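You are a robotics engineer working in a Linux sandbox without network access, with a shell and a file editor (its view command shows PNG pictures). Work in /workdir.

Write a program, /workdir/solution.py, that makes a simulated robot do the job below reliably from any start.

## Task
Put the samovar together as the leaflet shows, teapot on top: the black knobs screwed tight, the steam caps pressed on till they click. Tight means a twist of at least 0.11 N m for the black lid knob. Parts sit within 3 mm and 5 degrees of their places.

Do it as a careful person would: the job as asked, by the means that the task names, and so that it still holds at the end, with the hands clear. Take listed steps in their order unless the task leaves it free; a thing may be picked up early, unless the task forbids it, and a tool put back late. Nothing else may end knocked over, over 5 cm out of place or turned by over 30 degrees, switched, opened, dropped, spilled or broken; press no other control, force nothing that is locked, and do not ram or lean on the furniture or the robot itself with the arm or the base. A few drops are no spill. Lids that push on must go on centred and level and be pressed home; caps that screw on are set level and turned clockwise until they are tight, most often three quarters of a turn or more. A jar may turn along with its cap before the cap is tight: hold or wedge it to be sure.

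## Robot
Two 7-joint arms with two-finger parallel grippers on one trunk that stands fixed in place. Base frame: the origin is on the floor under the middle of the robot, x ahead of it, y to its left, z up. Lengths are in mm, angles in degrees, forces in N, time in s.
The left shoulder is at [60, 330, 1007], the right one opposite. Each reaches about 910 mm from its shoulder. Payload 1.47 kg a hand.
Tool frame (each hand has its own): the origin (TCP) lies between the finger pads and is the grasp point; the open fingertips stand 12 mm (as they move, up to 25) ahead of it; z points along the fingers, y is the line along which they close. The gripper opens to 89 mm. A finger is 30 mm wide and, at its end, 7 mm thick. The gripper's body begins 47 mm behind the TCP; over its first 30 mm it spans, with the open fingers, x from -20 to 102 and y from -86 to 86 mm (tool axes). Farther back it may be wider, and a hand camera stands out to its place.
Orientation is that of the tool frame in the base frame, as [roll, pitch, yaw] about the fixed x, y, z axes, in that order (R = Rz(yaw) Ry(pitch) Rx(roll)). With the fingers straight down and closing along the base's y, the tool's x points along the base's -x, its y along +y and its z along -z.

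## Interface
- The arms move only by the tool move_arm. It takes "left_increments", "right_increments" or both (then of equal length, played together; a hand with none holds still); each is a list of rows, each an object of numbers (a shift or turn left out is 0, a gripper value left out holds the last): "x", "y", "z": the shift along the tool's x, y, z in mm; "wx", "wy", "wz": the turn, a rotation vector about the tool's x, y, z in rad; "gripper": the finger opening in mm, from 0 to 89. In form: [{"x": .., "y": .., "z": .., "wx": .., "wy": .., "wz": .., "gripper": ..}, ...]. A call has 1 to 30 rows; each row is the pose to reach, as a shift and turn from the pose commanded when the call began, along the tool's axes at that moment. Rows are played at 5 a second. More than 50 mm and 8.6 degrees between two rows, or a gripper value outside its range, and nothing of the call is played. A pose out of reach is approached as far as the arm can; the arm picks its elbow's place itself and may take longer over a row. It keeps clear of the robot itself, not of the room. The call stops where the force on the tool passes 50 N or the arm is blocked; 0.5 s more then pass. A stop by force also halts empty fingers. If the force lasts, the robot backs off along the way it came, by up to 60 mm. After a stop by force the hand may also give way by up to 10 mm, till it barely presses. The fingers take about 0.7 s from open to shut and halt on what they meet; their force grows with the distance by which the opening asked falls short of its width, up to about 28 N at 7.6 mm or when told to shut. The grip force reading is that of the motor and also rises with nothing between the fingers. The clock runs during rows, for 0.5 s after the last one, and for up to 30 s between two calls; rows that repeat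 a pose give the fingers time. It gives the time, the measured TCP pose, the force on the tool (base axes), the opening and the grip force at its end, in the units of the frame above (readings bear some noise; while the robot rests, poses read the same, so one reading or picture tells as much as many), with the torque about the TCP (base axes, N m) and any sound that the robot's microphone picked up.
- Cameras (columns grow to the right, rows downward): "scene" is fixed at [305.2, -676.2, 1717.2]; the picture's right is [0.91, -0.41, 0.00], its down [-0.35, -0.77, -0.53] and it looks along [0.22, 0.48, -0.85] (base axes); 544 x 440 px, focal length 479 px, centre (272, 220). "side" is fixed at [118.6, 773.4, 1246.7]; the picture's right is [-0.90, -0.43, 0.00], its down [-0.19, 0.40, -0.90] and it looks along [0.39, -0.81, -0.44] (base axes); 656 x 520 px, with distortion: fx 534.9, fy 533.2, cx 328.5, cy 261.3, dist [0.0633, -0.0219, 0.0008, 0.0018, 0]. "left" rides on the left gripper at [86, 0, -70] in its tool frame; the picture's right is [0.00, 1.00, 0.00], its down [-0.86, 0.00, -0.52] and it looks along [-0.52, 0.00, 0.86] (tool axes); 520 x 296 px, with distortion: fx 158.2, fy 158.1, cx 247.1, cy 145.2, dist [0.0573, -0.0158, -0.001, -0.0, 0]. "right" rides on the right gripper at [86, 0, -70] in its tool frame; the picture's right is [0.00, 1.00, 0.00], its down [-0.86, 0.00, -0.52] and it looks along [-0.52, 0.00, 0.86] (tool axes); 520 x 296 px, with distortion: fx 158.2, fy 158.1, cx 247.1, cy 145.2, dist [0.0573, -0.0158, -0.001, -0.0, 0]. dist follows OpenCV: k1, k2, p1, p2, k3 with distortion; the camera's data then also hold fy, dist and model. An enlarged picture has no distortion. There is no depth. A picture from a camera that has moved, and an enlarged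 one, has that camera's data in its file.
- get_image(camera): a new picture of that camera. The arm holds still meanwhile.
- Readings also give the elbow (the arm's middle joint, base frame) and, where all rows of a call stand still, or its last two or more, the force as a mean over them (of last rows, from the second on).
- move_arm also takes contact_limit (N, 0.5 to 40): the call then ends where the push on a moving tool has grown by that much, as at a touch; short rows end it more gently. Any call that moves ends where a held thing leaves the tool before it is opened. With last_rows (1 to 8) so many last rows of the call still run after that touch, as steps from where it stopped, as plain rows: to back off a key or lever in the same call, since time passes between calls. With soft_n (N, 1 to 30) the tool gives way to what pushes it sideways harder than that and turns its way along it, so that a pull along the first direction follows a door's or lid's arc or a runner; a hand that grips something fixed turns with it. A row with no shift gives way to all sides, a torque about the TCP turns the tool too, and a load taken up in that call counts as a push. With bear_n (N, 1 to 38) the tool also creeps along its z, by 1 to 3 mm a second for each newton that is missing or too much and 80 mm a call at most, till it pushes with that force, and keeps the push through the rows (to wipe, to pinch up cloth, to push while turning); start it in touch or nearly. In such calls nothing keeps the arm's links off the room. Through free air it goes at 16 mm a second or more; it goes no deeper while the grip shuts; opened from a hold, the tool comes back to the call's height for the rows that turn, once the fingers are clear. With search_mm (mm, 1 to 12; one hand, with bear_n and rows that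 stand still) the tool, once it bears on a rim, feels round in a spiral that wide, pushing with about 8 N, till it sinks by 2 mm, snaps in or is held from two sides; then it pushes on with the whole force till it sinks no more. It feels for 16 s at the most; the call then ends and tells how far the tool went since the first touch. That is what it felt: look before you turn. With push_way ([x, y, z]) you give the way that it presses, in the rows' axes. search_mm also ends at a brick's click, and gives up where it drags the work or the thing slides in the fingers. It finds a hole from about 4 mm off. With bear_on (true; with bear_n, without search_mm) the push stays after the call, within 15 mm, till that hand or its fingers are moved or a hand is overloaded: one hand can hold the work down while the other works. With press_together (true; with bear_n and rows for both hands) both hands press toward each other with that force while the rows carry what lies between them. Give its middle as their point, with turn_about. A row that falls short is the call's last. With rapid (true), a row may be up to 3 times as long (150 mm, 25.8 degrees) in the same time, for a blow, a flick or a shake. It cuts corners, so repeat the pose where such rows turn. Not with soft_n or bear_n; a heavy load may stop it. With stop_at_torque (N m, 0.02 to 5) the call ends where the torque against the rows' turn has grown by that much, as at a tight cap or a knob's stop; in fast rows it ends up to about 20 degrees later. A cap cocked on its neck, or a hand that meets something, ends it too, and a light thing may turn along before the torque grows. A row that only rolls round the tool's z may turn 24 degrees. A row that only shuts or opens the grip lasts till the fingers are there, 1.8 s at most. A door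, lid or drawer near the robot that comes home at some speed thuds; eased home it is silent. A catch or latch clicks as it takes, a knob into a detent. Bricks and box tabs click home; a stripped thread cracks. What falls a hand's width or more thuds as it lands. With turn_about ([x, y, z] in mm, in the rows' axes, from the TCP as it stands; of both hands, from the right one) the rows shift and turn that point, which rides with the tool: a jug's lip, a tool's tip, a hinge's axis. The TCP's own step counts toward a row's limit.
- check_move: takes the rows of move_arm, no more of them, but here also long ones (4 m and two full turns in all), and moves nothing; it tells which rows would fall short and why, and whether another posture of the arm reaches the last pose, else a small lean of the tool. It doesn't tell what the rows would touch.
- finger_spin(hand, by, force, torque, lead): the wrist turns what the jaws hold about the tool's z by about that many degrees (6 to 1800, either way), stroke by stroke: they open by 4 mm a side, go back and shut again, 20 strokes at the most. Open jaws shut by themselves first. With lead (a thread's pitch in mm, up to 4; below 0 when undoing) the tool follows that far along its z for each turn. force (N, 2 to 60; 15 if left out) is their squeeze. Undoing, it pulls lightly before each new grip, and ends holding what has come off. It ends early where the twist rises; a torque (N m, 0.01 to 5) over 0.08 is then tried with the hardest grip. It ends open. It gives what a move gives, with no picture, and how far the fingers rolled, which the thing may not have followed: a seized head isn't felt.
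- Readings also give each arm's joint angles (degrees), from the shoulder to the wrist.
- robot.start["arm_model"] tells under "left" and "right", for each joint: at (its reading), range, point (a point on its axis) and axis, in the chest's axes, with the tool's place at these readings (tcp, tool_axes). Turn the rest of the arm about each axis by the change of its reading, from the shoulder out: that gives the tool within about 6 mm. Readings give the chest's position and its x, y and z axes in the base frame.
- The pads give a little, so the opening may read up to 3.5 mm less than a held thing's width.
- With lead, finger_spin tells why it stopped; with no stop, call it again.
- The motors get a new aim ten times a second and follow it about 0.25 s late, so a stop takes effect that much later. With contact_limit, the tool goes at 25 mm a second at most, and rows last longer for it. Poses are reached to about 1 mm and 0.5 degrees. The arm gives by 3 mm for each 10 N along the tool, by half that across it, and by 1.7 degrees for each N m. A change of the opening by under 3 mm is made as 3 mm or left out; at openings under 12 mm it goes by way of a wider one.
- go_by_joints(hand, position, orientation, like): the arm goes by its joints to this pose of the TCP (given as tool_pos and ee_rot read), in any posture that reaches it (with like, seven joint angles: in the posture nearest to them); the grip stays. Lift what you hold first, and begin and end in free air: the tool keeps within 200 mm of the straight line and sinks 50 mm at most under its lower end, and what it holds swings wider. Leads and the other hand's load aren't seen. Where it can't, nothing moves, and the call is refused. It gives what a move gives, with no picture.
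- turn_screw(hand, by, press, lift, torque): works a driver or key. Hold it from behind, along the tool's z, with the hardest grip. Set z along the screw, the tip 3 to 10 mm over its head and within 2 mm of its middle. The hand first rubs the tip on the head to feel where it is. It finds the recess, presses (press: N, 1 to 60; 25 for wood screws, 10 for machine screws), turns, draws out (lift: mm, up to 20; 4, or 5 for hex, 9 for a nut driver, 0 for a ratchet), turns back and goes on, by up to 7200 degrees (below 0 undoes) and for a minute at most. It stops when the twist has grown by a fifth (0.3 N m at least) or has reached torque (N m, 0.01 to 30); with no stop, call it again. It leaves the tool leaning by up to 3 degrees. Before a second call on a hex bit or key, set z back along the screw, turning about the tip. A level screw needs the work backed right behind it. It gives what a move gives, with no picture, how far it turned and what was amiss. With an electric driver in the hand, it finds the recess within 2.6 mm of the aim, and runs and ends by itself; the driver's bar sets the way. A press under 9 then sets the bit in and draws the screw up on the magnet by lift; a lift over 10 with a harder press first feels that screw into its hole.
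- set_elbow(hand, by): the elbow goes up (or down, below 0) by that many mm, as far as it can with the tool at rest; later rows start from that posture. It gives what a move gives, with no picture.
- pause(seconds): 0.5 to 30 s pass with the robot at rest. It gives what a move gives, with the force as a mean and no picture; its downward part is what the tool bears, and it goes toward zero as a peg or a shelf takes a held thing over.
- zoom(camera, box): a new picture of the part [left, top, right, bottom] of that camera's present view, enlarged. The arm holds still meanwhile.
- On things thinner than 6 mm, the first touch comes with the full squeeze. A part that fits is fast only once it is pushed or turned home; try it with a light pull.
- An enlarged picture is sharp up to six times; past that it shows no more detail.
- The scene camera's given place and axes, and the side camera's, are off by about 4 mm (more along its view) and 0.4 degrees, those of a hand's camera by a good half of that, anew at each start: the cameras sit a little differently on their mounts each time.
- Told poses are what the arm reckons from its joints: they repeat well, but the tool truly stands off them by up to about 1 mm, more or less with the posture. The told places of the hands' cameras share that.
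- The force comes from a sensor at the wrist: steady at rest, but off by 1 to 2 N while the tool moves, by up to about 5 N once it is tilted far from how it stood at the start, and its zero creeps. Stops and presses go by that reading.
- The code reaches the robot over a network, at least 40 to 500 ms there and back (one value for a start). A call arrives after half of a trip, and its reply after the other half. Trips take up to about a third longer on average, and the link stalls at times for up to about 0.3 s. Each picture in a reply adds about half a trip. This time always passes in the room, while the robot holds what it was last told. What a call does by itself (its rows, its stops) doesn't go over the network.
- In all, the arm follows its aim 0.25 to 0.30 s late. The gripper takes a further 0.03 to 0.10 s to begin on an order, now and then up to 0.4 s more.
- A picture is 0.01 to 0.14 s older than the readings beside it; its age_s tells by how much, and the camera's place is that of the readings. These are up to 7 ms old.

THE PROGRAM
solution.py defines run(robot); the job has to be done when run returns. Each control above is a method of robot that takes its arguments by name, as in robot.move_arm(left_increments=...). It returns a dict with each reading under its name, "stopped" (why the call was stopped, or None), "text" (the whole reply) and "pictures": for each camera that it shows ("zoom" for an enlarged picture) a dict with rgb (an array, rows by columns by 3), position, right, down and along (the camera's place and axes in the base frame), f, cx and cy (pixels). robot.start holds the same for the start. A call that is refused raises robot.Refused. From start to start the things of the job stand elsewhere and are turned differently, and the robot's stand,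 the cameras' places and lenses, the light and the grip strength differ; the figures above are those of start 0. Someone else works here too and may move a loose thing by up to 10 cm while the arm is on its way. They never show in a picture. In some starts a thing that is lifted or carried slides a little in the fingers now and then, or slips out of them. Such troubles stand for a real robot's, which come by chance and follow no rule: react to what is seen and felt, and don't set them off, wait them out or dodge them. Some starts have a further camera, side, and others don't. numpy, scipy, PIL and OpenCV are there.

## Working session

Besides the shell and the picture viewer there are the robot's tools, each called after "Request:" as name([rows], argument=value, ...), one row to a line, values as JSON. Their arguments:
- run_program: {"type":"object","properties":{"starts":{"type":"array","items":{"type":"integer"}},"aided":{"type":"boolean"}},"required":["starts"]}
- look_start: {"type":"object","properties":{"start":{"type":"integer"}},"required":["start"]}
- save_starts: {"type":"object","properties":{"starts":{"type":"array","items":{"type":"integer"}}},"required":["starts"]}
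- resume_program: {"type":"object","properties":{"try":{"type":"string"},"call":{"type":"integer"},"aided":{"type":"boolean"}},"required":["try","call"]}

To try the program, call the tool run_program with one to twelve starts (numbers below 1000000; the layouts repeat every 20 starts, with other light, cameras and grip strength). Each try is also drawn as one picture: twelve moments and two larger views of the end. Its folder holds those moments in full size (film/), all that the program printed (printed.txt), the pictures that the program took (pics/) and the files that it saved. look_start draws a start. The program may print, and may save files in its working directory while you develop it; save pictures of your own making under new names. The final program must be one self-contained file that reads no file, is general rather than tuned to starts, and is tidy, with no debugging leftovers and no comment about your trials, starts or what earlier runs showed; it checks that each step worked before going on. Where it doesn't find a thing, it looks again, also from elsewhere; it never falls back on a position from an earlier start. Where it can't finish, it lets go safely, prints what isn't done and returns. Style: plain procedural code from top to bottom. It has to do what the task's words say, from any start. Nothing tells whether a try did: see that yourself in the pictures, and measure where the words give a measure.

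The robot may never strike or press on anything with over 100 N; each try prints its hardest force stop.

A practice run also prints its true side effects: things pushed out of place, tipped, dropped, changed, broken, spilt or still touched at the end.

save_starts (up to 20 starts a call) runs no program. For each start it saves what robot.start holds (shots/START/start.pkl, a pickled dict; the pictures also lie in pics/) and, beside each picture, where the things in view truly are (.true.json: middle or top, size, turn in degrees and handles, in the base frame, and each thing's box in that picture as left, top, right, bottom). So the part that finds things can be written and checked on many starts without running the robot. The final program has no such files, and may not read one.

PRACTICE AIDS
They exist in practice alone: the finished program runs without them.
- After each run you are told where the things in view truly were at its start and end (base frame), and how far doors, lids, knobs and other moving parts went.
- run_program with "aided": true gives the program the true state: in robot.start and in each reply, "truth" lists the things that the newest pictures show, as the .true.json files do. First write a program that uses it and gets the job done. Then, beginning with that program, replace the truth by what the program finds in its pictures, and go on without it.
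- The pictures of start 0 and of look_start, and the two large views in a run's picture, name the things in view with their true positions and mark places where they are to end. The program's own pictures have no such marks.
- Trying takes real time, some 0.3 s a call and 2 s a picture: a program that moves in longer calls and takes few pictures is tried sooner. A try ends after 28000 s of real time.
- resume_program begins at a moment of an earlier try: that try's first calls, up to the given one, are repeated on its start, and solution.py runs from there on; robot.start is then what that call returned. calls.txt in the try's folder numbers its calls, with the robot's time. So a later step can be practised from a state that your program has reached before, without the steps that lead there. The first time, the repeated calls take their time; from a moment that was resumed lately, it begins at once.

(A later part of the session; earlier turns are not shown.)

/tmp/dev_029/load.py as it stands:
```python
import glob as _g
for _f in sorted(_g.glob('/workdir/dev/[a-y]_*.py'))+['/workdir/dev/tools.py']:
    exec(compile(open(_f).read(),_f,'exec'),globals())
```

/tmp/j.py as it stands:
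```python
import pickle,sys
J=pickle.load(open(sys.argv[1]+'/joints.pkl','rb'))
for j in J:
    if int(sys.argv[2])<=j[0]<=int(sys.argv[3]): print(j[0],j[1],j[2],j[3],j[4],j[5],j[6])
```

Request:
run_program(starts=[112,113,114,115,116,117,118,119,120,121,122,123])

```text
start 112: the program ran to its end; ended at 938 s after 534 calls; force stops 0; side effects: none; picture: runs/031_start112/film.png
truly, at the start (base frame, mm): ash pan middle [429.0, -241.0, 749.0], turned -93.0 degrees; samovar tap plug middle [499.0, -239.0, 769.0], turned 57.0 degrees; copper fire tube middle [294.0, 354.0, 812.0], turned 78.0 degrees; charcoal basket middle [282.0, 435.0, 796.0], turned -122.0 degrees; brass samovar lid middle [421.0, 245.0, 755.0], turned -88.0 degrees; brass teapot crown middle [625.0, 110.0, 765.0], turned -113.0 degrees; green teapot middle [319.0, -288.0, 771.0], turned -94.0 degrees; tea strainer middle [475.0, -452.0, 762.0], turned 90.0 degrees; green teapot lid middle [242.0, -11.0, 755.0], turned -124.0 degrees; black lid knob middle [499.0, 123.0, 753.0], turned -13.0 degrees; black lid knob middle [282.0, 291.0, 753.0], turned -100.0 degrees; copper steam cap middle [280.0, 148.0, 748.0], turned 70.0 degrees; copper steam cap middle [335.0, 127.0, 748.0], turned -12.0 degrees; brass samovar boiler middle [408.0, -10.0, 827.0], turned -90.0 degrees; samovar leaflet middle [638.0, -339.0, 873.0], turned -88.0 degrees
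truly, at the end (base frame, mm): ash pan middle [446.0, -44.0, 762.0], turned -90.0 degrees; samovar tap plug middle [337.0, -10.0, 845.0], turned -90.0 degrees; copper fire tube middle [445.0, -10.0, 883.0], turned 68.0 degrees; charcoal basket middle [446.0, -9.0, 911.0], turned -88.0 degrees; brass samovar lid middle [446.0, -10.0, 923.0], turned 90.0 degrees; brass teapot crown middle [446.0, -10.0, 963.0], turned -124.0 degrees; green teapot middle [446.0, -9.0, 1005.0], turned -89.0 degrees; tea strainer middle [446.0, -9.0, 1025.0], turned 169.0 degrees; green teapot lid middle [445.0, -9.0, 1055.0], turned -82.0 degrees; black lid knob middle [446.0, 38.0, 933.0], turned 51.0 degrees; black lid knob middle [447.0, -58.0, 933.0], turned 171.0 degrees; copper steam cap middle [494.0, -10.0, 927.0], turned 133.0 degrees; copper steam cap middle [398.0, -10.0, 927.0], turned 163.0 degrees; foil-wrapped kebab middle [235.0, -900.0, 755.0], turned -6.0 degrees
Done: the samovar is put together.

start 113: the program ran to its end; ended at 1093 s after 521 calls; force stops 0; side effects: none; picture: runs/031_start113/film.png
truly, at the start (base frame, mm): ash pan middle [583.0, -144.0, 749.0], turned 86.0 degrees; samovar tap plug middle [394.0, 167.0, 769.0], turned 162.0 degrees; copper fire tube middle [788.0, 40.0, 812.0], turned 157.0 degrees; charcoal basket middle [730.0, 116.0, 796.0], turned -15.0 degrees; brass samovar lid middle [457.0, 335.0, 755.0], turned -79.0 degrees; brass teapot crown middle [787.0, 333.0, 765.0], turned -112.0 degrees; green teapot middle [449.0, -248.0, 771.0], turned 167.0 degrees; tea strainer middle [559.0, -368.0, 762.0], turned 34.0 degrees; green teapot lid middle [375.0, 1.0, 755.0], turned 162.0 degrees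; black lid knob middle [442.0, -160.0, 753.0], turned -9.0 degrees; black lid knob middle [364.0, -118.0, 753.0], turned 132.0 degrees; copper steam cap middle [453.0, 199.0, 748.0], turned -113.0 degrees; copper steam cap middle [710.0, 167.0, 748.0], turned 80.0 degrees; brass samovar boiler middle [558.0, 40.0, 827.0], turned -90.0 degrees
truly, at the end (base frame, mm): ash pan middle [595.0, 5.0, 762.0], turned -90.0 degrees; samovar tap plug middle [487.0, 40.0, 845.0], turned 88.0 degrees; copper fire tube middle [595.0, 40.0, 883.0], turned 171.0 degrees; charcoal basket middle [596.0, 41.0, 911.0], turned -59.0 degrees; brass samovar lid middle [596.0, 40.0, 923.0], turned -90.0 degrees; brass teapot crown middle [596.0, 40.0, 963.0], turned -116.0 degrees; green teapot middle [596.0, 40.0, 1005.0], turned -89.0 degrees; tea strainer middle [596.0, 40.0, 1025.0], turned 75.0 degrees; green teapot lid middle [596.0, 40.0, 1055.0], turned 106.0 degrees; black lid knob middle [596.0, -8.0, 933.0], turned 178.0 degrees; black lid knob middle [596.0, 88.0, 933.0], turned 173.0 degrees; copper steam cap middle [548.0, 40.0, 927.0], turned 72.0 degrees; copper steam cap middle [644.0, 40.0, 927.0], turned 76.0 degrees; foil-wrapped kebab middle [385.0, -850.0, 755.0], turned -6.0 degrees
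Trouble with the lid knob: it is not where it was
Done: the samovar is put together.

start 114: the program ran to its end; ended at 1128 s after 578 calls; force stops 0; side effects: none; picture: runs/031_start114/film.png
truly, at the start (base frame, mm): ash pan middle [559.0, -353.0, 749.0], turned -172.0 degrees; samovar tap plug middle [398.0, -85.0, 769.0], turned 47.0 degrees; copper fire tube middle [724.0, -56.0, 812.0], turned 125.0 degrees; charcoal basket middle [555.0, 406.0, 796.0], turned -87.0 degrees; brass samovar lid middle [499.0, 160.0, 755.0], turned -178.0 degrees; brass teapot crown middle [651.0, 147.0, 765.0], turned 66.0 degrees; green teapot middle [414.0, -384.0, 771.0], turned -84.0 degrees; tea strainer middle [516.0, -445.0, 762.0], turned -91.0 degrees; green teapot lid middle [626.0, -256.0, 755.0], turned -93.0 degrees; black lid knob middle [383.0, 173.0, 753.0], turned -155.0 degrees; black lid knob middle [354.0, 318.0, 753.0], turned -108.0 degrees; copper steam cap middle [619.0, 350.0, 748.0], turned 94.0 degrees; copper steam cap middle [423.0, 349.0, 748.0], turned -124.0 degrees; brass samovar boiler middle [558.0, -60.0, 827.0], turned -90.0 degrees
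truly, at the end (base frame, mm): ash pan middle [595.0, -95.0, 762.0], turned -90.0 degrees; samovar tap plug middle [487.0, -60.0, 845.0], turned -90.0 degrees; copper fire tube middle [595.0, -60.0, 883.0], turned 110.0 degrees; charcoal basket middle [596.0, -60.0, 911.0], turned -164.0 degrees; brass samovar lid middle [596.0, -60.0, 923.0], turned 91.0 degrees; brass teapot crown middle [596.0, -60.0, 963.0], turned 29.0 degrees; green teapot middle [596.0, -59.0, 1005.0], turned -90.0 degrees; tea strainer middle [596.0, -59.0, 1025.0], turned -75.0 degrees; green teapot lid middle [596.0, -59.0, 1055.0], turned -158.0 degrees; black lid knob middle [596.0, -108.0, 933.0], turned -163.0 degrees; black lid knob middle [595.0, -12.0, 933.0], turned -2.0 degrees; copper steam cap middle [548.0, -60.0, 927.0], turned -97.0 degrees; copper steam cap middle [644.0, -59.0, 927.0], turned 147.0 degrees
Trouble with the steam cap: it is not where it was
Done: the samovar is put together.

start 115: the program ran to its end; ended at 1423 s after 700 calls; force stops 0; side effects: none; picture: runs/031_start115/film.png
truly, at the start (base frame, mm): ash pan middle [498.0, -316.0, 749.0], turned -109.0 degrees; samovar tap plug middle [269.0, -116.0, 769.0], turned 3.0 degrees; copper fire tube middle [356.0, 289.0, 812.0], turned 133.0 degrees; charcoal basket middle [298.0, 81.0, 796.0], turned 98.0 degrees; brass samovar lid middle [635.0, 141.0, 755.0], turned 155.0 degrees; brass teapot crown middle [550.0, 303.0, 765.0], turned -23.0 degrees; green teapot middle [340.0, -312.0, 771.0], turned -160.0 degrees; tea strainer middle [509.0, -479.0, 762.0], turned -30.0 degrees; green teapot lid middle [412.0, -540.0, 755.0], turned 60.0 degrees; black lid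 knob middle [297.0, 354.0, 753.0], turned 78.0 degrees; black lid knob middle [424.0, 260.0, 753.0], turned -135.0 degrees; copper steam cap middle [393.0, 86.0, 748.0], turned 117.0 degrees; copper steam cap middle [427.0, 387.0, 748.0], turned -54.0 degrees; brass samovar boiler middle [458.0, -60.0, 827.0], turned -90.0 degrees
truly, at the end (base frame, mm): ash pan middle [495.0, -95.0, 762.0], turned -90.0 degrees; samovar tap plug middle [387.0, -60.0, 845.0], turned -90.0 degrees; copper fire tube middle [495.0, -60.0, 882.0], turned -96.0 degrees; charcoal basket middle [495.0, -60.0, 911.0], turned 104.0 degrees; brass samovar lid middle [496.0, -60.0, 923.0], turned 91.0 degrees; brass teapot crown middle [496.0, -60.0, 963.0], turned -14.0 degrees; green teapot middle [496.0, -60.0, 1005.0], turned -90.0 degrees; tea strainer middle [496.0, -61.0, 1025.0], turned 65.0 degrees; green teapot lid middle [496.0, -60.0, 1055.0], turned -146.0 degrees; black lid knob middle [495.0, -12.0, 933.0], turned 168.0 degrees; black lid knob middle [497.0, -108.0, 933.0], turned 63.0 degrees; copper steam cap middle [544.0, -59.0, 927.0], turned 110.0 degrees; copper steam cap middle [448.0, -61.0, 927.0], turned 123.0 degrees
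Trouble with the ash pan: it left the fingers
Trouble with the samovar lid: stopped in row 16 (left hand): the held thing left the tool
Trouble with the teapot lid: stopped in row 7 (right hand): the held thing left the tool
Done: the samovar is put together.

start 116: the program ran to its end; ended at 1309 s after 638 calls; force stops 0; side effects: none; picture: runs/031_start116/film.png
truly, at the start (base frame, mm): ash pan middle [579.0, -293.0, 749.0], turned -108.0 degrees; samovar tap plug middle [665.0, -280.0, 769.0], turned -130.0 degrees; copper fire tube middle [485.0, -204.0, 812.0], turned 73.0 degrees; charcoal basket middle [633.0, 112.0, 796.0], turned 161.0 degrees; brass samovar lid middle [451.0, 371.0, 755.0], turned -30.0 degrees; brass teapot crown middle [645.0, 295.0, 765.0], turned 30.0 degrees; green teapot middle [456.0, -416.0, 771.0], turned 93.0 degrees; tea strainer middle [591.0, -434.0, 762.0], turned 156.0 degrees; green teapot lid middle [610.0, -554.0, 755.0], turned -2.0 degrees; black lid knob middle [500.0, 175.0, 753.0], turned -137.0 degrees; black lid knob middle [419.0, 41.0, 753.0], turned -163.0 degrees; copper steam cap middle [535.0, 91.0, 748.0], turned -153.0 degrees; copper steam cap middle [725.0, 65.0, 748.0], turned 120.0 degrees; brass samovar boiler middle [558.0, -60.0, 827.0], turned -90.0 degrees
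truly, at the end (base frame, mm): ash pan middle [596.0, -95.0, 762.0], turned -90.0 degrees; samovar tap plug middle [487.0, -60.0, 845.0], turned 89.0 degrees; copper fire tube middle [595.0, -60.0, 883.0], turned 99.0 degrees; charcoal basket middle [595.0, -59.0, 911.0], turned 134.0 degrees; brass samovar lid middle [594.0, -60.0, 923.0], turned -90.0 degrees; brass teapot crown middle [594.0, -60.0, 963.0], turned -13.0 degrees; green teapot middle [594.0, -60.0, 1005.0], turned -89.0 degrees; tea strainer middle [594.0, -60.0, 1025.0], turned 172.0 degrees; green teapot lid middle [595.0, -60.0, 1055.0], turned 6.0 degrees; black lid knob middle [594.0, -108.0, 933.0], turned -145.0 degrees; black lid knob middle [594.0, -12.0, 933.0], turned -57.0 degrees; copper steam cap middle [642.0, -60.0, 927.0], turned -157.0 degrees; copper steam cap middle [546.0, -60.0, 927.0], turned -169.0 degrees
Trouble with the charcoal basket: stopped in row 3 (right hand): the held thing left the tool
Trouble with the teapot crown: stopped in row 3 (left hand): the held thing left the tool
Done: the samovar is put together.

start 117: the program ran to its end; ended at 63 s after 23 calls; force stops 3, the hardest at 76 N; side effects: none; picture: runs/031_start117/film.png
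truly, at the start (base frame, mm): ash pan middle [469.0, -161.0, 749.0], turned -87.0 degrees; samovar tap plug middle [218.0, -75.0, 769.0], turned 2.0 degrees; copper fire tube middle [582.0, 186.0, 812.0], turned -58.0 degrees; charcoal basket middle [450.0, 215.0, 796.0], turned 176.0 degrees; brass samovar lid middle [324.0, 350.0, 755.0], turned 176.0 degrees; brass teapot crown middle [655.0, 313.0, 765.0], turned -84.0 degrees; green teapot middle [241.0, -274.0, 771.0], turned 16.0 degrees; tea strainer middle [443.0, -364.0, 762.0], turned 105.0 degrees; green teapot lid middle [384.0, -188.0, 755.0], turned -104.0 degrees; black lid knob middle [222.0, 231.0, 753.0], turned -155.0 degrees; black lid knob middle [215.0, 397.0, 753.0], turned 109.0 degrees; copper steam cap middle [520.0, 339.0, 748.0], turned -61.0 degrees; copper steam cap middle [230.0, 66.0, 748.0], turned -166.0 degrees; brass samovar boiler middle [408.0, 40.0, 827.0], turned -90.0 degrees; samovar leaflet middle [637.0, -324.0, 873.0], turned -91.0 degrees
truly, at the end (base frame, mm): ash pan middle [469.0, -161.0, 749.0], turned -87.0 degrees; samovar tap plug middle [218.0, -75.0, 769.0], turned 2.0 degrees; copper fire tube middle [582.0, 186.0, 812.0], turned -58.0 degrees; charcoal basket middle [450.0, 215.0, 796.0], turned 176.0 degrees; brass samovar lid middle [324.0, 350.0, 755.0], turned 176.0 degrees; brass teapot crown middle [655.0, 313.0, 765.0], turned -84.0 degrees; green teapot middle [241.0, -274.0, 771.0], turned 16.0 degrees; tea strainer middle [443.0, -364.0, 762.0], turned 105.0 degrees; green teapot lid middle [384.0, -188.0, 755.0], turned -104.0 degrees; black lid knob middle [222.0, 231.0, 753.0], turned -155.0 degrees; black lid knob middle [215.0,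 397.0, 753.0], turned 109.0 degrees; copper steam cap middle [520.0, 339.0, 748.0], turned -61.0 degrees; copper steam cap middle [230.0, 66.0, 748.0], turned -166.0 degrees; foil-wrapped kebab middle [235.0, -850.0, 755.0], turned -6.0 degrees
Trouble: stopped in row 5 (left hand): the force on the tool passed its limit at 50 N (the readings are from a
Trouble: stopped in row 6 (left hand): the force on the tool passed its limit at 76 N (the readings are from a
Trouble: stopped in row 6 (left hand): the force on the tool passed its limit at 54 N (the readings are from a
Not done: tap plug, ash pan, fire tube, charcoal basket, samovar lid, lid knob, lid knob, steam cap, steam cap

start 118: the program ran to its end; ended at 1225 s after 635 calls; force stops 0; side effects: none; picture: runs/031_start118/film.png
truly, at the start (base frame, mm): ash pan middle [522.0, -158.0, 749.0], turned 82.0 degrees; samovar tap plug middle [347.0, 98.0, 769.0], turned 40.0 degrees; copper fire tube middle [728.0, 54.0, 812.0], turned 29.0 degrees; charcoal basket middle [440.0, 247.0, 796.0], turned 112.0 degrees; brass samovar lid middle [611.0, 388.0, 755.0], turned 166.0 degrees; brass teapot crown middle [421.0, 395.0, 765.0], turned -152.0 degrees; green teapot middle [388.0, -272.0, 771.0], turned -9.0 degrees; tea strainer middle [542.0, -280.0, 762.0], turned 126.0 degrees; green teapot lid middle [429.0, -142.0, 755.0], turned 109.0 degrees; black lid knob middle [429.0, 518.0, 753.0], turned 157.0 degrees; black lid knob middle [315.0, 414.0, 753.0], turned -9.0 degrees; copper steam cap middle [365.0, 273.0, 748.0], turned 160.0 degrees; copper steam cap middle [702.0, 132.0, 748.0], turned -135.0 degrees; brass samovar boiler middle [508.0, 90.0, 827.0], turned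 -90.0 degrees; samovar leaflet middle [734.0, -250.0, 873.0], turned -92.0 degrees
truly, at the end (base frame, mm): ash pan middle [546.0, 57.0, 762.0], turned -90.0 degrees; samovar tap plug middle [438.0, 91.0, 845.0], turned 89.0 degrees; copper fire tube middle [545.0, 93.0, 882.0], turned 66.0 degrees; charcoal basket middle [546.0, 93.0, 911.0], turned 113.0 degrees; brass samovar lid middle [545.0, 93.0, 923.0], turned 90.0 degrees; brass teapot crown middle [545.0, 93.0, 963.0], turned 58.0 degrees; green teapot middle [546.0, 93.0, 1005.0], turned -89.0 degrees; tea strainer middle [546.0, 92.0, 1025.0], turned -179.0 degrees; green teapot lid middle [546.0, 92.0, 1055.0], turned -180.0 degrees; black lid knob middle [545.0, 141.0, 933.0], turned -123.0 degrees; black lid knob middle [545.0, 45.0, 933.0], turned -111.0 degrees; copper steam cap middle [593.0, 93.0, 927.0], turned 167.0 degrees; copper steam cap middle [497.0, 93.0, 927.0], turned -52.0 degrees; foil-wrapped kebab middle [335.0, -800.0, 755.0], turned -6.0 degrees
Trouble with the samovar lid: stopped in row 8 (left hand): the held thing left the tool
Trouble with the tea strainer: stopped in row 3 (right hand): the held thing left the tool
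Done: the samovar is put together.

start 119: the program ran to its end; ended at 1108 s after 579 calls; force stops 0; side effects: none; picture: runs/031_start119/film.png
truly, at the start (base frame, mm): ash pan middle [582.0, -141.0, 749.0], turned -79.0 degrees; samovar tap plug middle [359.0, -55.0, 769.0], turned -135.0 degrees; copper fire tube middle [346.0, 128.0, 812.0], turned 48.0 degrees; charcoal basket middle [725.0, 299.0, 796.0], turned -158.0 degrees; brass samovar lid middle [421.0, 282.0, 755.0], turned -82.0 degrees; brass teapot crown middle [525.0, 483.0, 765.0], turned 86.0 degrees; green teapot middle [481.0, -281.0, 771.0], turned 9.0 degrees; tea strainer middle [549.0, -416.0, 762.0], turned 119.0 degrees; green teapot lid middle [467.0, -128.0, 755.0], turned 98.0 degrees; black lid knob middle [355.0, -162.0, 753.0], turned -91.0 degrees; black lid knob middle [536.0, 241.0, 753.0], turned -80.0 degrees; copper steam cap middle [342.0, 3.0, 748.0], turned 54.0 degrees; copper steam cap middle [537.0, 307.0, 748.0], turned 134.0 degrees; brass samovar boiler middle [508.0, 40.0, 827.0], turned -90.0 degrees; samovar leaflet middle [744.0, -290.0, 873.0], turned -90.0 degrees
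truly, at the end (base frame, mm): ash pan middle [545.0, 5.0, 762.0], turned -90.0 degrees; samovar tap plug middle [437.0, 40.0, 845.0], turned 89.0 degrees; copper fire tube middle [545.0, 40.0, 882.0], turned 48.0 degrees; charcoal basket middle [545.0, 40.0, 911.0], turned -148.0 degrees; brass samovar lid middle [546.0, 40.0, 923.0], turned -89.0 degrees; brass teapot crown middle [545.0, 41.0, 963.0], turned 83.0 degrees; green teapot middle [546.0, 40.0, 1005.0], turned -89.0 degrees; tea strainer middle [546.0, 40.0, 1025.0], turned 173.0 degrees; green teapot lid middle [546.0, 40.0, 1055.0], turned 58.0 degrees; black lid knob middle [545.0, 88.0, 933.0], turned 103.0 degrees; black lid knob middle [547.0, -8.0, 933.0], turned -161.0 degrees; copper steam cap middle [498.0, 39.0, 927.0], turned 178.0 degrees; copper steam cap middle [594.0, 41.0, 927.0], turned 135.0 degrees; foil-wrapped kebab middle [335.0, -850.0, 755.0], turned -6.0 degrees
Trouble with the tap plug: it is not where it was
Trouble with the lid knob: it does not sit right
Done: the samovar is put together.

start 120: the program ran to its end; ended at 1749 s after 845 calls; force stops 0; side effects: sv sieve on the floor; picture: runs/031_start120/film.png
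truly, at the start (base frame, mm): ash pan middle [677.0, -276.0, 749.0], turned 72.0 degrees; samovar tap plug middle [504.0, 86.0, 769.0], turned 126.0 degrees; copper fire tube middle [814.0, 159.0, 812.0], turned 115.0 degrees; charcoal basket middle [776.0, 19.0, 796.0], turned -9.0 degrees; brass samovar lid middle [647.0, 170.0, 755.0], turned -104.0 degrees; brass teapot crown middle [586.0, 333.0, 765.0], turned -65.0 degrees; green teapot middle [503.0, -442.0, 771.0], turned -6.0 degrees; tea strainer middle [537.0, -336.0, 762.0], turned -159.0 degrees; green teapot lid middle [562.0, -548.0, 755.0], turned 47.0 degrees; black lid knob middle [423.0, -130.0, 753.0], turned -43.0 degrees; black lid knob middle [478.0, 157.0, 753.0], turned -10.0 degrees; copper steam cap middle [456.0, 403.0, 748.0], turned 154.0 degrees; copper steam cap middle [460.0, 338.0, 748.0], turned -59.0 degrees; brass samovar boiler middle [608.0, -60.0, 827.0], turned -90.0 degrees
truly, at the end (base frame, mm): ash pan middle [645.0, -94.0, 762.0], turned -90.0 degrees; samovar tap plug middle [537.0, -60.0, 845.0], turned 89.0 degrees; copper fire tube middle [645.0, -60.0, 882.0], turned 76.0 degrees; charcoal basket middle [645.0, -60.0, 911.0], turned -37.0 degrees; brass samovar lid middle [645.0, -59.0, 923.0], turned -90.0 degrees; brass teapot crown middle [646.0, -60.0, 963.0], turned -144.0 degrees; green teapot middle [646.0, -58.0, 1006.0], turned -90.0 degrees; tea strainer middle [965.0, -1112.0, 25.0], turned 30.0 degrees; green teapot lid middle [562.0, -548.0, 755.0], turned 47.0 degrees; black lid knob middle [645.0, -11.0, 933.0], turned -29.0 degrees; black lid knob middle [646.0, -107.0, 933.0], turned -2.0 degrees; copper steam cap middle [597.0, -60.0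, 927.0], turned -21.0 degrees; copper steam cap middle [693.0, -59.0, 927.0], turned -137.0 degrees
Trouble with the ash pan: stopped in row 3 (right hand): the held thing left the tool
Trouble with the teapot crown: stopped in row 5 (left hand): the held thing left the tool
Trouble with the teapot: stopped in row 2 (right hand): the held thing left the tool
Trouble with the tea strainer: no hand can take it as it lies and bring it to its place
Trouble with the tea strainer: it is not where it was
Trouble with the tea strainer: the fingers did not close on it
Trouble with the tea strainer: it is not where it was
Trouble with the tea strainer: it is not where it was
Trouble with the tea strainer: it is not where it was
Trouble with the tea strainer: it is not where it was
Not done: tea strainer, teapot lid

start 121: the program ran to its end; ended at 946 s after 506 calls; force stops 0; side effects: none; picture: runs/031_start121/film.png
truly, at the start (base frame, mm): ash pan middle [585.0, -435.0, 749.0], turned 107.0 degrees; samovar tap plug middle [666.0, -87.0, 769.0], turned 86.0 degrees; copper fire tube middle [708.0, 126.0, 812.0], turned -171.0 degrees; charcoal basket middle [453.0, 340.0, 796.0], turned 76.0 degrees; brass samovar lid middle [467.0, 156.0, 755.0], turned 74.0 degrees; brass teapot crown middle [648.0, 386.0, 765.0], turned -127.0 degrees; green teapot middle [466.0, -313.0, 771.0], turned -102.0 degrees; tea strainer middle [361.0, -502.0, 762.0], turned 40.0 degrees; green teapot lid middle [327.0, -327.0, 755.0], turned -152.0 degrees; black lid knob middle [397.0, -201.0, 753.0], turned 180.0 degrees; black lid knob middle [368.0, 24.0, 753.0], turned -179.0 degrees; copper steam cap middle [343.0, 209.0, 748.0], turned -80.0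 degrees; copper steam cap middle [380.0, 291.0, 748.0], turned 68.0 degrees; brass samovar boiler middle [508.0, -60.0, 827.0], turned -90.0 degrees; samovar leaflet middle [744.0, -390.0, 873.0], turned -90.0 degrees
truly, at the end (base frame, mm): ash pan middle [545.0, -95.0, 762.0], turned -90.0 degrees; samovar tap plug middle [437.0, -60.0, 845.0], turned -91.0 degrees; copper fire tube middle [545.0, -59.0, 882.0], turned 107.0 degrees; charcoal basket middle [544.0, -59.0, 911.0], turned 29.0 degrees; brass samovar lid middle [545.0, -59.0, 923.0], turned 91.0 degrees; brass teapot crown middle [545.0, -59.0, 963.0], turned -172.0 degrees; green teapot middle [544.0, -58.0, 1005.0], turned -89.0 degrees; tea strainer middle [544.0, -59.0, 1025.0], turned -31.0 degrees; green teapot lid middle [545.0, -59.0, 1055.0], turned 122.0 degrees; black lid knob middle [544.0, -11.0, 933.0], turned -74.0 degrees; black lid knob middle [546.0, -107.0, 933.0], turned 96.0 degrees; copper steam cap middle [497.0, -60.0, 927.0], turned 123.0 degrees; copper steam cap middle [593.0, -58.0, 927.0], turned -44.0 degrees
Done: the samovar is put together.

start 122: the program ran to its end; ended at 939 s after 484 calls; force stops 0; side effects: none; picture: runs/031_start122/film.png
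truly, at the start (base frame, mm): ash pan middle [510.0, -173.0, 749.0], turned -81.0 degrees; samovar tap plug middle [444.0, -397.0, 769.0], turned -26.0 degrees; copper fire tube middle [313.0, 331.0, 812.0], turned -76.0 degrees; charcoal basket middle [681.0, 127.0, 796.0], turned 132.0 degrees; brass samovar lid middle [507.0, 252.0, 755.0], turned 17.0 degrees; brass teapot crown middle [488.0, 515.0, 765.0], turned -90.0 degrees; green teapot middle [337.0, -267.0, 771.0], turned 0.0 degrees; tea strainer middle [500.0, -328.0, 762.0], turned -82.0 degrees; green teapot lid middle [282.0, -32.0, 755.0], turned -87.0 degrees; black lid knob middle [283.0, 188.0, 753.0], turned -175.0 degrees; black lid knob middle [356.0, 434.0, 753.0], turned 7.0 degrees; copper steam cap middle [395.0, 234.0, 748.0], turned 43.0 degrees; copper steam cap middle [664.0, 315.0, 748.0], turned 50.0 degrees; brass samovar boiler middle [458.0, 40.0, 827.0], turned -90.0 degrees
truly, at the end (base frame, mm): ash pan middle [495.0, 5.0, 762.0], turned -90.0 degrees; samovar tap plug middle [387.0, 40.0, 845.0], turned -88.0 degrees; copper fire tube middle [495.0, 40.0, 883.0], turned -57.0 degrees; charcoal basket middle [495.0, 41.0, 911.0], turned 143.0 degrees; brass samovar lid middle [494.0, 41.0, 923.0], turned -90.0 degrees; brass teapot crown middle [494.0, 41.0, 963.0], turned 111.0 degrees; green teapot middle [495.0, 41.0, 1005.0], turned -90.0 degrees; tea strainer middle [495.0, 41.0, 1025.0], turned -44.0 degrees; green teapot lid middle [495.0, 41.0, 1055.0], turned -113.0 degrees; black lid knob middle [494.0, 89.0, 933.0], turned -50.0 degrees; black lid knob middle [494.0, -7.0, 933.0], turned -101.0 degrees; copper steam cap middle [542.0, 41.0, 927.0], turned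 35.0 degrees; copper steam cap middle [446.0, 41.0, 927.0], turned -133.0 degrees; foil-wrapped kebab middle [285.0, -850.0, 755.0], turned -6.0 degrees
Done: the samovar is put together.

start 123: the program ran to its end; ended at 917 s after 524 calls; force stops 0; side effects: none; picture: runs/031_start123/film.png
truly, at the start (base frame, mm): ash pan middle [480.0, -336.0, 749.0], turned 170.0 degrees; samovar tap plug middle [502.0, -451.0, 769.0], turned 29.0 degrees; copper fire tube middle [525.0, 389.0, 812.0], turned -17.0 degrees; charcoal basket middle [669.0, 134.0, 796.0], turned 70.0 degrees; brass samovar lid middle [356.0, 197.0, 755.0], turned -88.0 degrees; brass teapot crown middle [621.0, 290.0, 765.0], turned 11.0 degrees; green teapot middle [306.0, -420.0, 771.0], turned 40.0 degrees; tea strainer middle [441.0, -520.0, 762.0], turned -7.0 degrees; green teapot lid middle [299.0, -101.0, 755.0], turned -2.0 degrees; black lid knob middle [664.0, 64.0, 753.0], turned -133.0 degrees; black lid knob middle [573.0, 194.0, 753.0], turned 113.0 degrees; copper steam cap middle [601.0, 365.0, 748.0], turned -99.0 degrees; copper steam cap middle [272.0, 35.0, 748.0], turned 14.0 degrees; brass samovar boiler middle [458.0, -60.0, 827.0], turned -90.0 degrees; samovar leaflet middle [694.0, -390.0, 873.0], turned -90.0 degrees
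truly, at the end (base frame, mm): ash pan middle [495.0, -95.0, 762.0], turned -90.0 degrees; samovar tap plug middle [387.0, -60.0, 845.0], turned -90.0 degrees; copper fire tube middle [496.0, -60.0, 882.0], turned -21.0 degrees; charcoal basket middle [496.0, -60.0, 911.0], turned 29.0 degrees; brass samovar lid middle [496.0, -60.0, 923.0], turned -89.0 degrees; brass teapot crown middle [495.0, -60.0, 963.0], turned 4.0 degrees; green teapot middle [496.0, -60.0, 1005.0], turned -90.0 degrees; tea strainer middle [496.0, -60.0, 1025.0], turned 76.0 degrees; green teapot lid middle [496.0, -60.0, 1055.0], turned -159.0 degrees; black lid knob middle [496.0, -12.0, 933.0], turned 113.0 degrees; black lid knob middle [497.0, -108.0, 933.0], turned 11.0 degrees; copper steam cap middle [544.0, -60.0, 927.0], turned 161.0 degrees; copper steam cap middle [448.0, -61.0, 927.0], turned -166.0 degrees
Done: the samovar is put together.
```

```bash
cd /workdir && cat runs/031_start117/log.txt | cut -c1-330; python /tmp/j.py runs/031_start117 0 23 | cut -c1-170
```

```text
    #6 t18 move_arm left n6 {} p[727.2, 216.1, 1067.2] F[-0.8, -0.4, 1.0] T[0.05, -0.12, 0.01] o88.9 g0.0 stopped in row 5 (left hand): the force on the tool passed its limit at 50 N (the readings are from after the stop) {'stops so far': '1, the hardest at 50 N'}
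Trouble: stopped in row 5 (left hand): the force on the tool passed its limit at 50 N (the readings are from after the stop)
    #7 t23 move_arm left n20 {} p[387.9, 605.1, 1096.2] F[-0.1, -0.5, -0.2] T[0.06, 0.0, -0.01] o88.9 g0.0  {'stops so far': '1, the hardest at 50 N'}
    #8 t25 move_arm left n5 {} p[303.9, 621.0, 1099.9] F[0.2, -0.1, 0.1] T[0.0, 0.03, -0.01] o88.9 g0.0  {'stops so far': '1, the hardest at 50 N'}
    #9 t27 go_by_joints left n0 {'hand': 'left', 'position': [303.9, 621.0, 1099.9], 'orientation': [179.9, -0.2000000000000003, 49.99999999999999], 'like': [-50, -25, 0, 115, 0, 88, 0]} p[304.4, 621.2, 1100.0] F[-0.5, -0.2, 0.2] T[0.02, -0.07, -0.01] o88.9 g0.0  {'stops so far': '1, the hardest at 50 N'}
    #10 t28 move_arm right n2 {} p[304.7, -621.4, 1100.1] F[0.1, -0.2, -0.2] T[0.02, 0.03, 0.0] o88.9 g0.0  {'stops so far': '1, the hardest at 50 N'}
    #11 t33 move_arm left n20 {} p[646.0, 269.8, 1077.5] F[-0.1, -0.1, 0.0] T[0.0, -0.02, -0.01] o88.9 g0.1  {'stops so far': '1, the hardest at 50 N'}
    #12 t35 move_arm left n3 {} p[657.3, 209.0, 1075.9] F[0.1, -0.3, 0.0] T[0.03, 0.01, 0.0] o88.9 g0.2  {'stops so far': '1, the hardest at 50 N'}
    #14 t38 move_arm left n6 {} p[755.4, 212.6, 1061.5] F[-0.2, -0.7, 0.6] T[0.06, 0.05, 0.08] o88.9 g0.0 stopped in row 6 (left hand): the force on the tool passed its limit at 76 N (the readings are from after the stop) {'stops so far': '2, the hardest at 76 N'}
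Trouble: stopped in row 6 (left hand): the force on the tool passed its limit at 76 N (the readings are from after the stop)
    #15 t42 move_arm left n20 {} p[424.5, 598.0, 1102.9] F[0.0, 0.0, 0.1] T[0.0, 0.01, -0.02] o88.9 g0.0  {'stops so far': '2, the hardest at 76 N'}
    #16 t45 move_arm left n7 {} p[304.3, 621.5, 1099.9] F[-0.2, -0.1, -0.1] T[0.02, -0.02, 0.0] o88.9 g0.0  {'stops so far': '2, the hardest at 76 N'}
    #17 t46 move_arm right n2 {} p[304.9, -621.3, 1100.1] F[-0.1, -0.4, 0.1] T[0.06, -0.01, -0.01] o88.9 g0.2  {'stops so far': '2, the hardest at 76 N'}
    #18 t51 move_arm left n20 {} p[645.9, 269.4, 1076.4] F[-0.3, -0.3, 0.1] T[0.05, -0.03, 0.0] o88.9 g0.1  {'stops so far': '2, the hardest at 76 N'}
    #19 t53 move_arm left n3 {} p[657.4, 208.3, 1074.5] F[-0.5, -0.6, -0.1] T[0.07, -0.07, 0.03] o88.9 g0.0  {'stops so far': '2, the hardest at 76 N'}
    #21 t55 move_arm left n6 {} p[752.8, 210.7, 1061.1] F[-2.8, -1.6, 1.5] T[0.16, -0.3, 0.02] o88.9 g0.1 stopped in row 6 (left hand): the force on the tool passed its limit at 54 N (the readings are from after the stop) {'stops so far': '3, the hardest at 76 N'}
Trouble: stopped in row 6 (left hand): the force on the tool passed its limit at 54 N (the readings are from after the stop)
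    #22 t60 move_arm left n20 {} p[425.2, 599.4, 1095.1] F[-0.9, -0.1, -0.2] T[0.02, -0.12, -0.02] o88.9 g0.0  {'stops so far': '3, the hardest at 76 N'}
    #23 t62 move_arm left n7 {} p[304.5, 620.7, 1101.1] F[-0.2, -0.2, 0.2] T[0.03, -0.03, 0.0] o88.9 g0.1  {'stops so far': '3, the hardest at 76 N'}
Not done: tap plug, ash pan, fire tube, charcoal basket, samovar lid, lid knob, lid knob, steam cap, steam cap, teapot crown, teapot, tea strainer, teapot lid
real 32
1 move_arm right [431.5, -436.9, 1102.7] [179.9, -0.1, 40.4] [10.3, -19.1, -21.5, 112.4, -6.8, 85.3, -50.0] [15.0, -358.0, 1300.0]
2 move_arm right [304.4, -621.6, 1100.1] [-179.8, 0.0, -49.8] [-15.0, -21.6, -27.9, 113.6, -9.8, 85.7, 9.3] [-9.0, -337.0, 1295.9]
3 move_arm left [593.8, 191.9, 1082.6] [-171.8, -13.6, -46.0] [40.4, 1.5, -26.3, 101.3, 0.8, 61.5, -31.0] [116.9, 312.1, 1298.9]
4 move_arm left [657.3, 208.9, 1074.6] [-180.0, -20.0, -11.4] [37.2, 11.3, -28.7, 93.6, 7.0, 56.6, -4.3] [157.0, 287.9, 1285.0]
6 move_arm left [727.2, 216.1, 1067.2] [-180.0, -32.8, -10.0] [36.5, 18.2, -31.1, 93.3, 15.4, 38.8, -9.9] [183.9, 272.1, 1271.1]
7 move_arm left [387.9, 605.1, 1096.2] [-179.8, -5.2, 40.1] [15.3, -21.4, -45.0, 111.1, -16.5, 79.6, 14.0] [-0.2, 384.9, 1293.0]
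8 move_arm left [303.9, 621.0, 1099.9] [179.9, -0.2, 50.0] [8.8, -29.4, -44.0, 113.4, -19.8, 88.6, 19.1] [-44.1, 383.0, 1280.8]
9 go_by_joints left [304.4, 621.2, 1100.0] [180.0, -0.3, 49.9] [-44.8, -19.0, -4.2, 114.3, -1.4, 84.3, 1.2] [24.9, 299.9, 1301.0]
10 move_arm right [304.7, -621.4, 1100.1] [-179.9, 0.1, -49.7] [-15.0, -21.6, -27.9, 113.6, -9.8, 85.7, 9.2] [-9.2, -336.8, 1296.9]
11 move_arm left [646.0, 269.8, 1077.5] [-179.9, -18.2, -5.8] [-13.9, 7.6, 21.3, 96.1, -3.7, 58.6, 2.4] [149.0, 332.1, 1291.0]
12 move_arm left [657.3, 209.0, 1075.9] [179.8, -20.0, -11.5] [-9.9, 10.8, 23.7, 93.5, -5.5, 56.7, 3.4] [163.8, 327.0, 1286.1]
14 move_arm left [755.4, 212.6, 1061.5] [-177.7, -48.1, -12.4] [-9.8, 18.1, 20.3, 102.2, -19.1, 13.2, 12.2] [199.0, 334.9, 1269.9]
15 move_arm left [424.5, 598.0, 1102.9] [-178.3, -9.2, 36.2] [-36.6, -12.5, 1.0, 110.3, -1.7, 72.9, 1.2] [51.0, 321.8, 1304.0]
16 move_arm left [304.3, 621.5, 1099.9] [180.0, -0.2, 49.9] [-45.7, -18.8, -3.5, 114.1, -1.1, 84.5, 1.0] [26.1, 300.0, 1301.0]
17 move_arm right [304.9, -621.3, 1100.1] [-179.9, 0.1, -49.7] [-15.0, -21.6, -27.9, 113.6, -9.8, 85.7, 9.2] [-9.1, -337.2, 1297.0]
18 move_arm left [645.9, 269.4, 1076.4] [179.8, -18.1, -5.9] [-14.7, 7.7, 22.2, 96.1, -3.5, 58.6, 2.2] [149.9, 333.0, 1290.9]
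19 move_arm left [657.4, 208.3, 1074.5] [-179.7, -20.1, -11.4] [-10.3, 10.9, 24.4, 93.7, -6.3, 56.4, 4.1] [165.0, 327.1, 1286.1]
21 move_arm left [752.8, 210.7, 1061.1] [-177.7, -46.3, -12.3] [-10.6, 18.0, 21.8, 101.4, -19.2, 16.2, 12.2] [197.9, 336.0, 1270.9]
22 move_arm left [425.2, 599.4, 1095.1] [-179.3, -9.5, 36.1] [-38.0, -12.5, 1.7, 111.8, -0.3, 71.3, -0.1] [51.0, 321.1, 1304.0]
23 move_arm left [304.5, 620.7, 1101.1] [-179.9, -0.2, 50.1] [-47.3, -18.8, -2.1, 114.0, -0.7, 84.6, 0.9] [28.0, 298.0, 1301.0]
```

View /workdir/runs/031_start117/film.png

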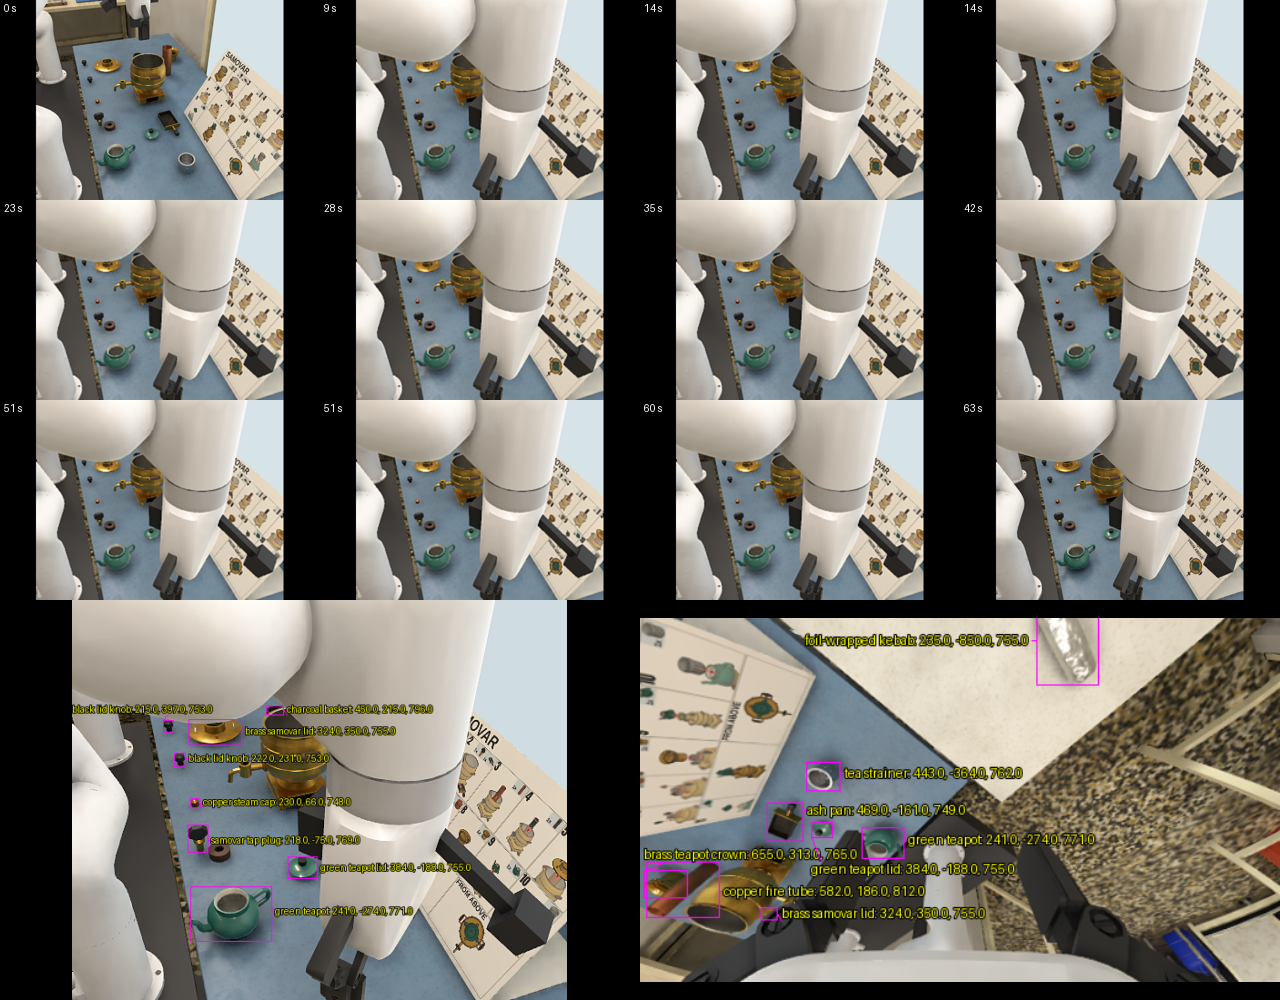

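```bash
cd /workdir && sed -n 1,110p dev/e_find.py; cat test/table.py | head -30; ls shots | tr '\n' ' '
```

```text
# ---------------------------------------------------------------- finding things by their colours

HIDDEN, BLUE, SHADE, DARK, LIGHT, YELLOW, RED, BROWN, GREEN = range(9)
# How much a pixel of each of these kinds speaks for a material.
EVIDENCE = {
    "brass": (0, -1, -0.2, -0.1, 0.0, 1.0, -0.2, -0.2, -0.3),
    "copper": (0, -1, 0.1, 0.0, -0.3, -0.5, 1.0, 0.4, -1.0),
    "brown": (0, -1, 0.0, 0.1, -0.2, -1.0, 0.2, 1.0, -1.0),
    "black": (0, -1, 0.5, 1.0, 0.2, -0.5, -1.0, -0.4, -0.5),
    "steel": (0, -0.5, 0.1, 0.3, 1.0, -0.5, -1.0, -0.5, -0.7),
    "green": (0, -1, 0.0, 0.0, 0.2, -0.7, -1.0, -1.0, 1.0),
    "paper": (0, -4, -2.0, 0.5, 1.0, 0.3, 0.3, 0.3, 0.3),
}
WEIGHTS = np.array(list(EVIDENCE.values()), np.float32)
SIZES = {name: float(np.prod(np.ptp(cloud, axis=0)) ** (1 / 3)) for name, cloud in CLOUDS.items()}


def skin(solids, spacing):
    """Points all over the solids, each with the number of its material."""
    points = [surface([item], spacing) for item in solids]
    return np.vstack(points), np.repeat([list(EVIDENCE).index(item["colour"]) for item in solids],
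                                        [len(each) for each in points])


SKINS = {name: skin(solids, SIZES[name] / 16) for name, solids in SHAPES.items()}


def tints(view):
    """Each pixel's brightness, redness and greenness, on a scale of ratios."""
    logs = np.log(cv2.GaussianBlur(view["rgb"].astype(np.float32), (0, 0), 0.8) + 6)
    return logs @ np.array([[1 / 3, 1, -0.5], [1 / 3, 0, 1], [1 / 3, -1, -0.5]], np.float32)


def table_grid(low, high, spacing):
    steps = [np.arange(start, end, spacing) for start, end in zip(low, high)]
    return np.stack(np.meshgrid(*steps, [cell.table]), -1)[:, :, 0]


def table_tint(views):
    """The tint of the blue table top in a camera's pictures."""
    grid, seen = table_grid((200, -600), (850, 600), 8).reshape(-1, 3), []
    for view in views:
        pixels, depth = project(view, grid)
        seen.append(sample(tints(view), pixels[in_picture(view, pixels) & (depth > 50)]))
    seen = np.vstack(seen)
    seen = seen[seen[:, 0] > np.percentile(seen[:, 0], 20)]
    bluest = np.median(seen[seen[:, 1] < np.percentile(seen[:, 1], 40)], axis=0)
    return np.median(seen[(abs(seen - bluest) < (0.4, 0.12, 0.05)).all(1)], axis=0)


def pixel_kinds(view):
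    if "kinds" not in view:
        bright, red, green = np.moveaxis(tints(view) - view["arm"].tint, -1, 0)
        plain = (abs(red) < 0.17) & (abs(green) < 0.055)
        tests = [plain & (bright > -0.45), plain, (green > 0.055) & (red < 0.3),
                 (red > 0.45) & (green > 0.045) | (red > 0.3) & (green > 0.09), (red > 0.75) & (green <= 0.045),
                 (red > 0.25) & (green < -0.04), bright < -0.35]
        view["kinds"] = np.select(tests, [BLUE, SHADE, GREEN, YELLOW, RED, BROWN, DARK], LIGHT).astype(np.uint8)
    return view["kinds"]


def measure_table(views):
    """Note how far the table top reaches."""
    grid = table_grid((0, -1000), (1200, 1000), 5)
    blue = np.zeros(grid.shape[:2], bool)
    for view in views:
        pixels, depth = project(view, grid)
        blue |= in_picture(view, pixels) & (depth > 50) & (sample(np.float32(pixel_kinds(view) == BLUE), pixels) > 0.9)
    patches = ndimage.label(ndimage.binary_opening(blue, iterations=3))[0]
    top = grid[patches == np.bincount(patches.ravel())[1:].argmax() + 1]
    cell.top = np.percentile(top[:, :2], [0.2, 99.8], axis=0)


def rays(view, pixels, height):
    """Where the rays through pixels meet a level."""
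    local = np.concatenate([(pixels + 0.5 - (view["cx"], view["cy"])) / view["f"], np.ones_like(pixels[..., :1])], -1)
    ways, eye = local @ view["camera"][:3, :3].T, view["camera"][:3, 3]
    return eye + ways * (height - eye[2]) / np.minimum(ways[..., 2:], -1e-3)


def unexplained(view, known):
    """The kinds of the pixels that show the table, or something on it that is not among the known things."""
    rows, columns = view["rgb"].shape[:2]
    spots = rays(view, np.stack(np.meshgrid(np.arange(columns), np.arange(rows)), -1), cell.table)[..., :2]
    covered = np.uint8(((spots < cell.top[0] + 4) | (spots > cell.top[1] - 4)).any(-1))
    for item in view["hand"] + [item for thing in known for item in posed(SHAPES[thing.name], thing.pose)]:
        pixels, depth = project(view, surface([item], 15))
        if (depth > 15).any():
            hull = cv2.convexHull(np.int32(pixels[depth > 15].clip(-5000, 5000)))
            cv2.fillConvexPoly(covered, hull, 1)
            cv2.polylines(covered, [hull], True, 1, 6)
    return pixel_kinds(view) * (1 - covered)


def agreement(scenes, name, pose, shifts):
    """For each shift of a thing, how much its pixels speak for it, and how many of them tell anything."""
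    points, materials = place(pose, SKINS[name][0]), SKINS[name][1]
    total, count = np.zeros(len(shifts)), np.zeros(len(shifts))
    for view, kinds in scenes:
        pixels, depth = project(view, points)
        if not in_picture(view, pixels).any() or depth.min() < 20:
            continue
        order = np.argsort(depth)
        cells = np.floor(pixels[order] * depth.mean() / view["f"] * 10 / SIZES[name]) @ (1, 4096)
        _, first, members = np.unique(cells, return_index=True, return_counts=True)
        front = order[first[members > 1]]
        spots, depth = project(view, points[front] + shifts[:, None])
        columns, rows = np.moveaxis(np.round(spots).astype(int).clip(0, np.array(kinds.shape[::-1]) - 1), -1, 0)
exec(open('dev/load.py').read())
ims=[]
for s in range(20):
    st=pickle.load(open(f'shots/{s}/start.pkl','rb')); things_from(shot_truth(s))
    X,Y=np.meshgrid(np.arange(0,1100,4.),np.arange(-900,900,4.),indexing='ij'); P=np.stack([X,Y,X*0+740],-1)
    m=np.zeros(X.shape,bool); cols=[]
    for h in HANDS:
        v=as_view(st['pictures'][h]); px,d=project(v,P); c=sample(v['rgb'],px).astype(float)+1
        ok=in_picture(v,px)&(d>50); L=np.log(c); u=L[...,2]-L[...,0]; w=L[...,1]-(L[...,0]+L[...,2])/2
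        b=ok&(u>.25)&(c.max(-1)>50); u0,w0=np.median(u[b]),np.median(w[b]); cols.append((np.median(c[b],0),round(u0,2),round(w0,2)))
        m|=ok&(abs(u-u0)<.2)&(abs(w-w0)<.06)&(c.max(-1)>50)
        if s<4: ims.append(Image.fromarray(c.clip(0,255).astype(np.uint8)))
    m=ndimage.binary_opening(m,iterations=3); l,n=ndimage.label(m); m=l==np.bincount(l[m]).argmax()
    if s<4: ims.append(Image.fromarray(m.astype(np.uint8)*255).convert('RGB'))
    r=cv2.minAreaRect(P[m][:,:2].astype(np.float32)); c=cv2.boxPoints(r)
    b=cell.boiler.pose
    print(s,b[:2,3],'%.1f'%bearing(b[:3,0]),'table',(c.min(0)-b[:2,3]).round(),(c.max(0)-b[:2,3]).round(),'%.1f'%wrap(r[2],90),cols)
sheet(ims,W=1400)
0 1 10 11 12 13 14 15 16 17 18 19 2 3 4 5 6 7 8 9 
```

Request:
save_starts(starts=[117])

```text
shots/117: start.pkl, pics/000_scene.true.json, pics/000_right.true.json, pics/000_left.true.json, pics/000_side.true.json
```

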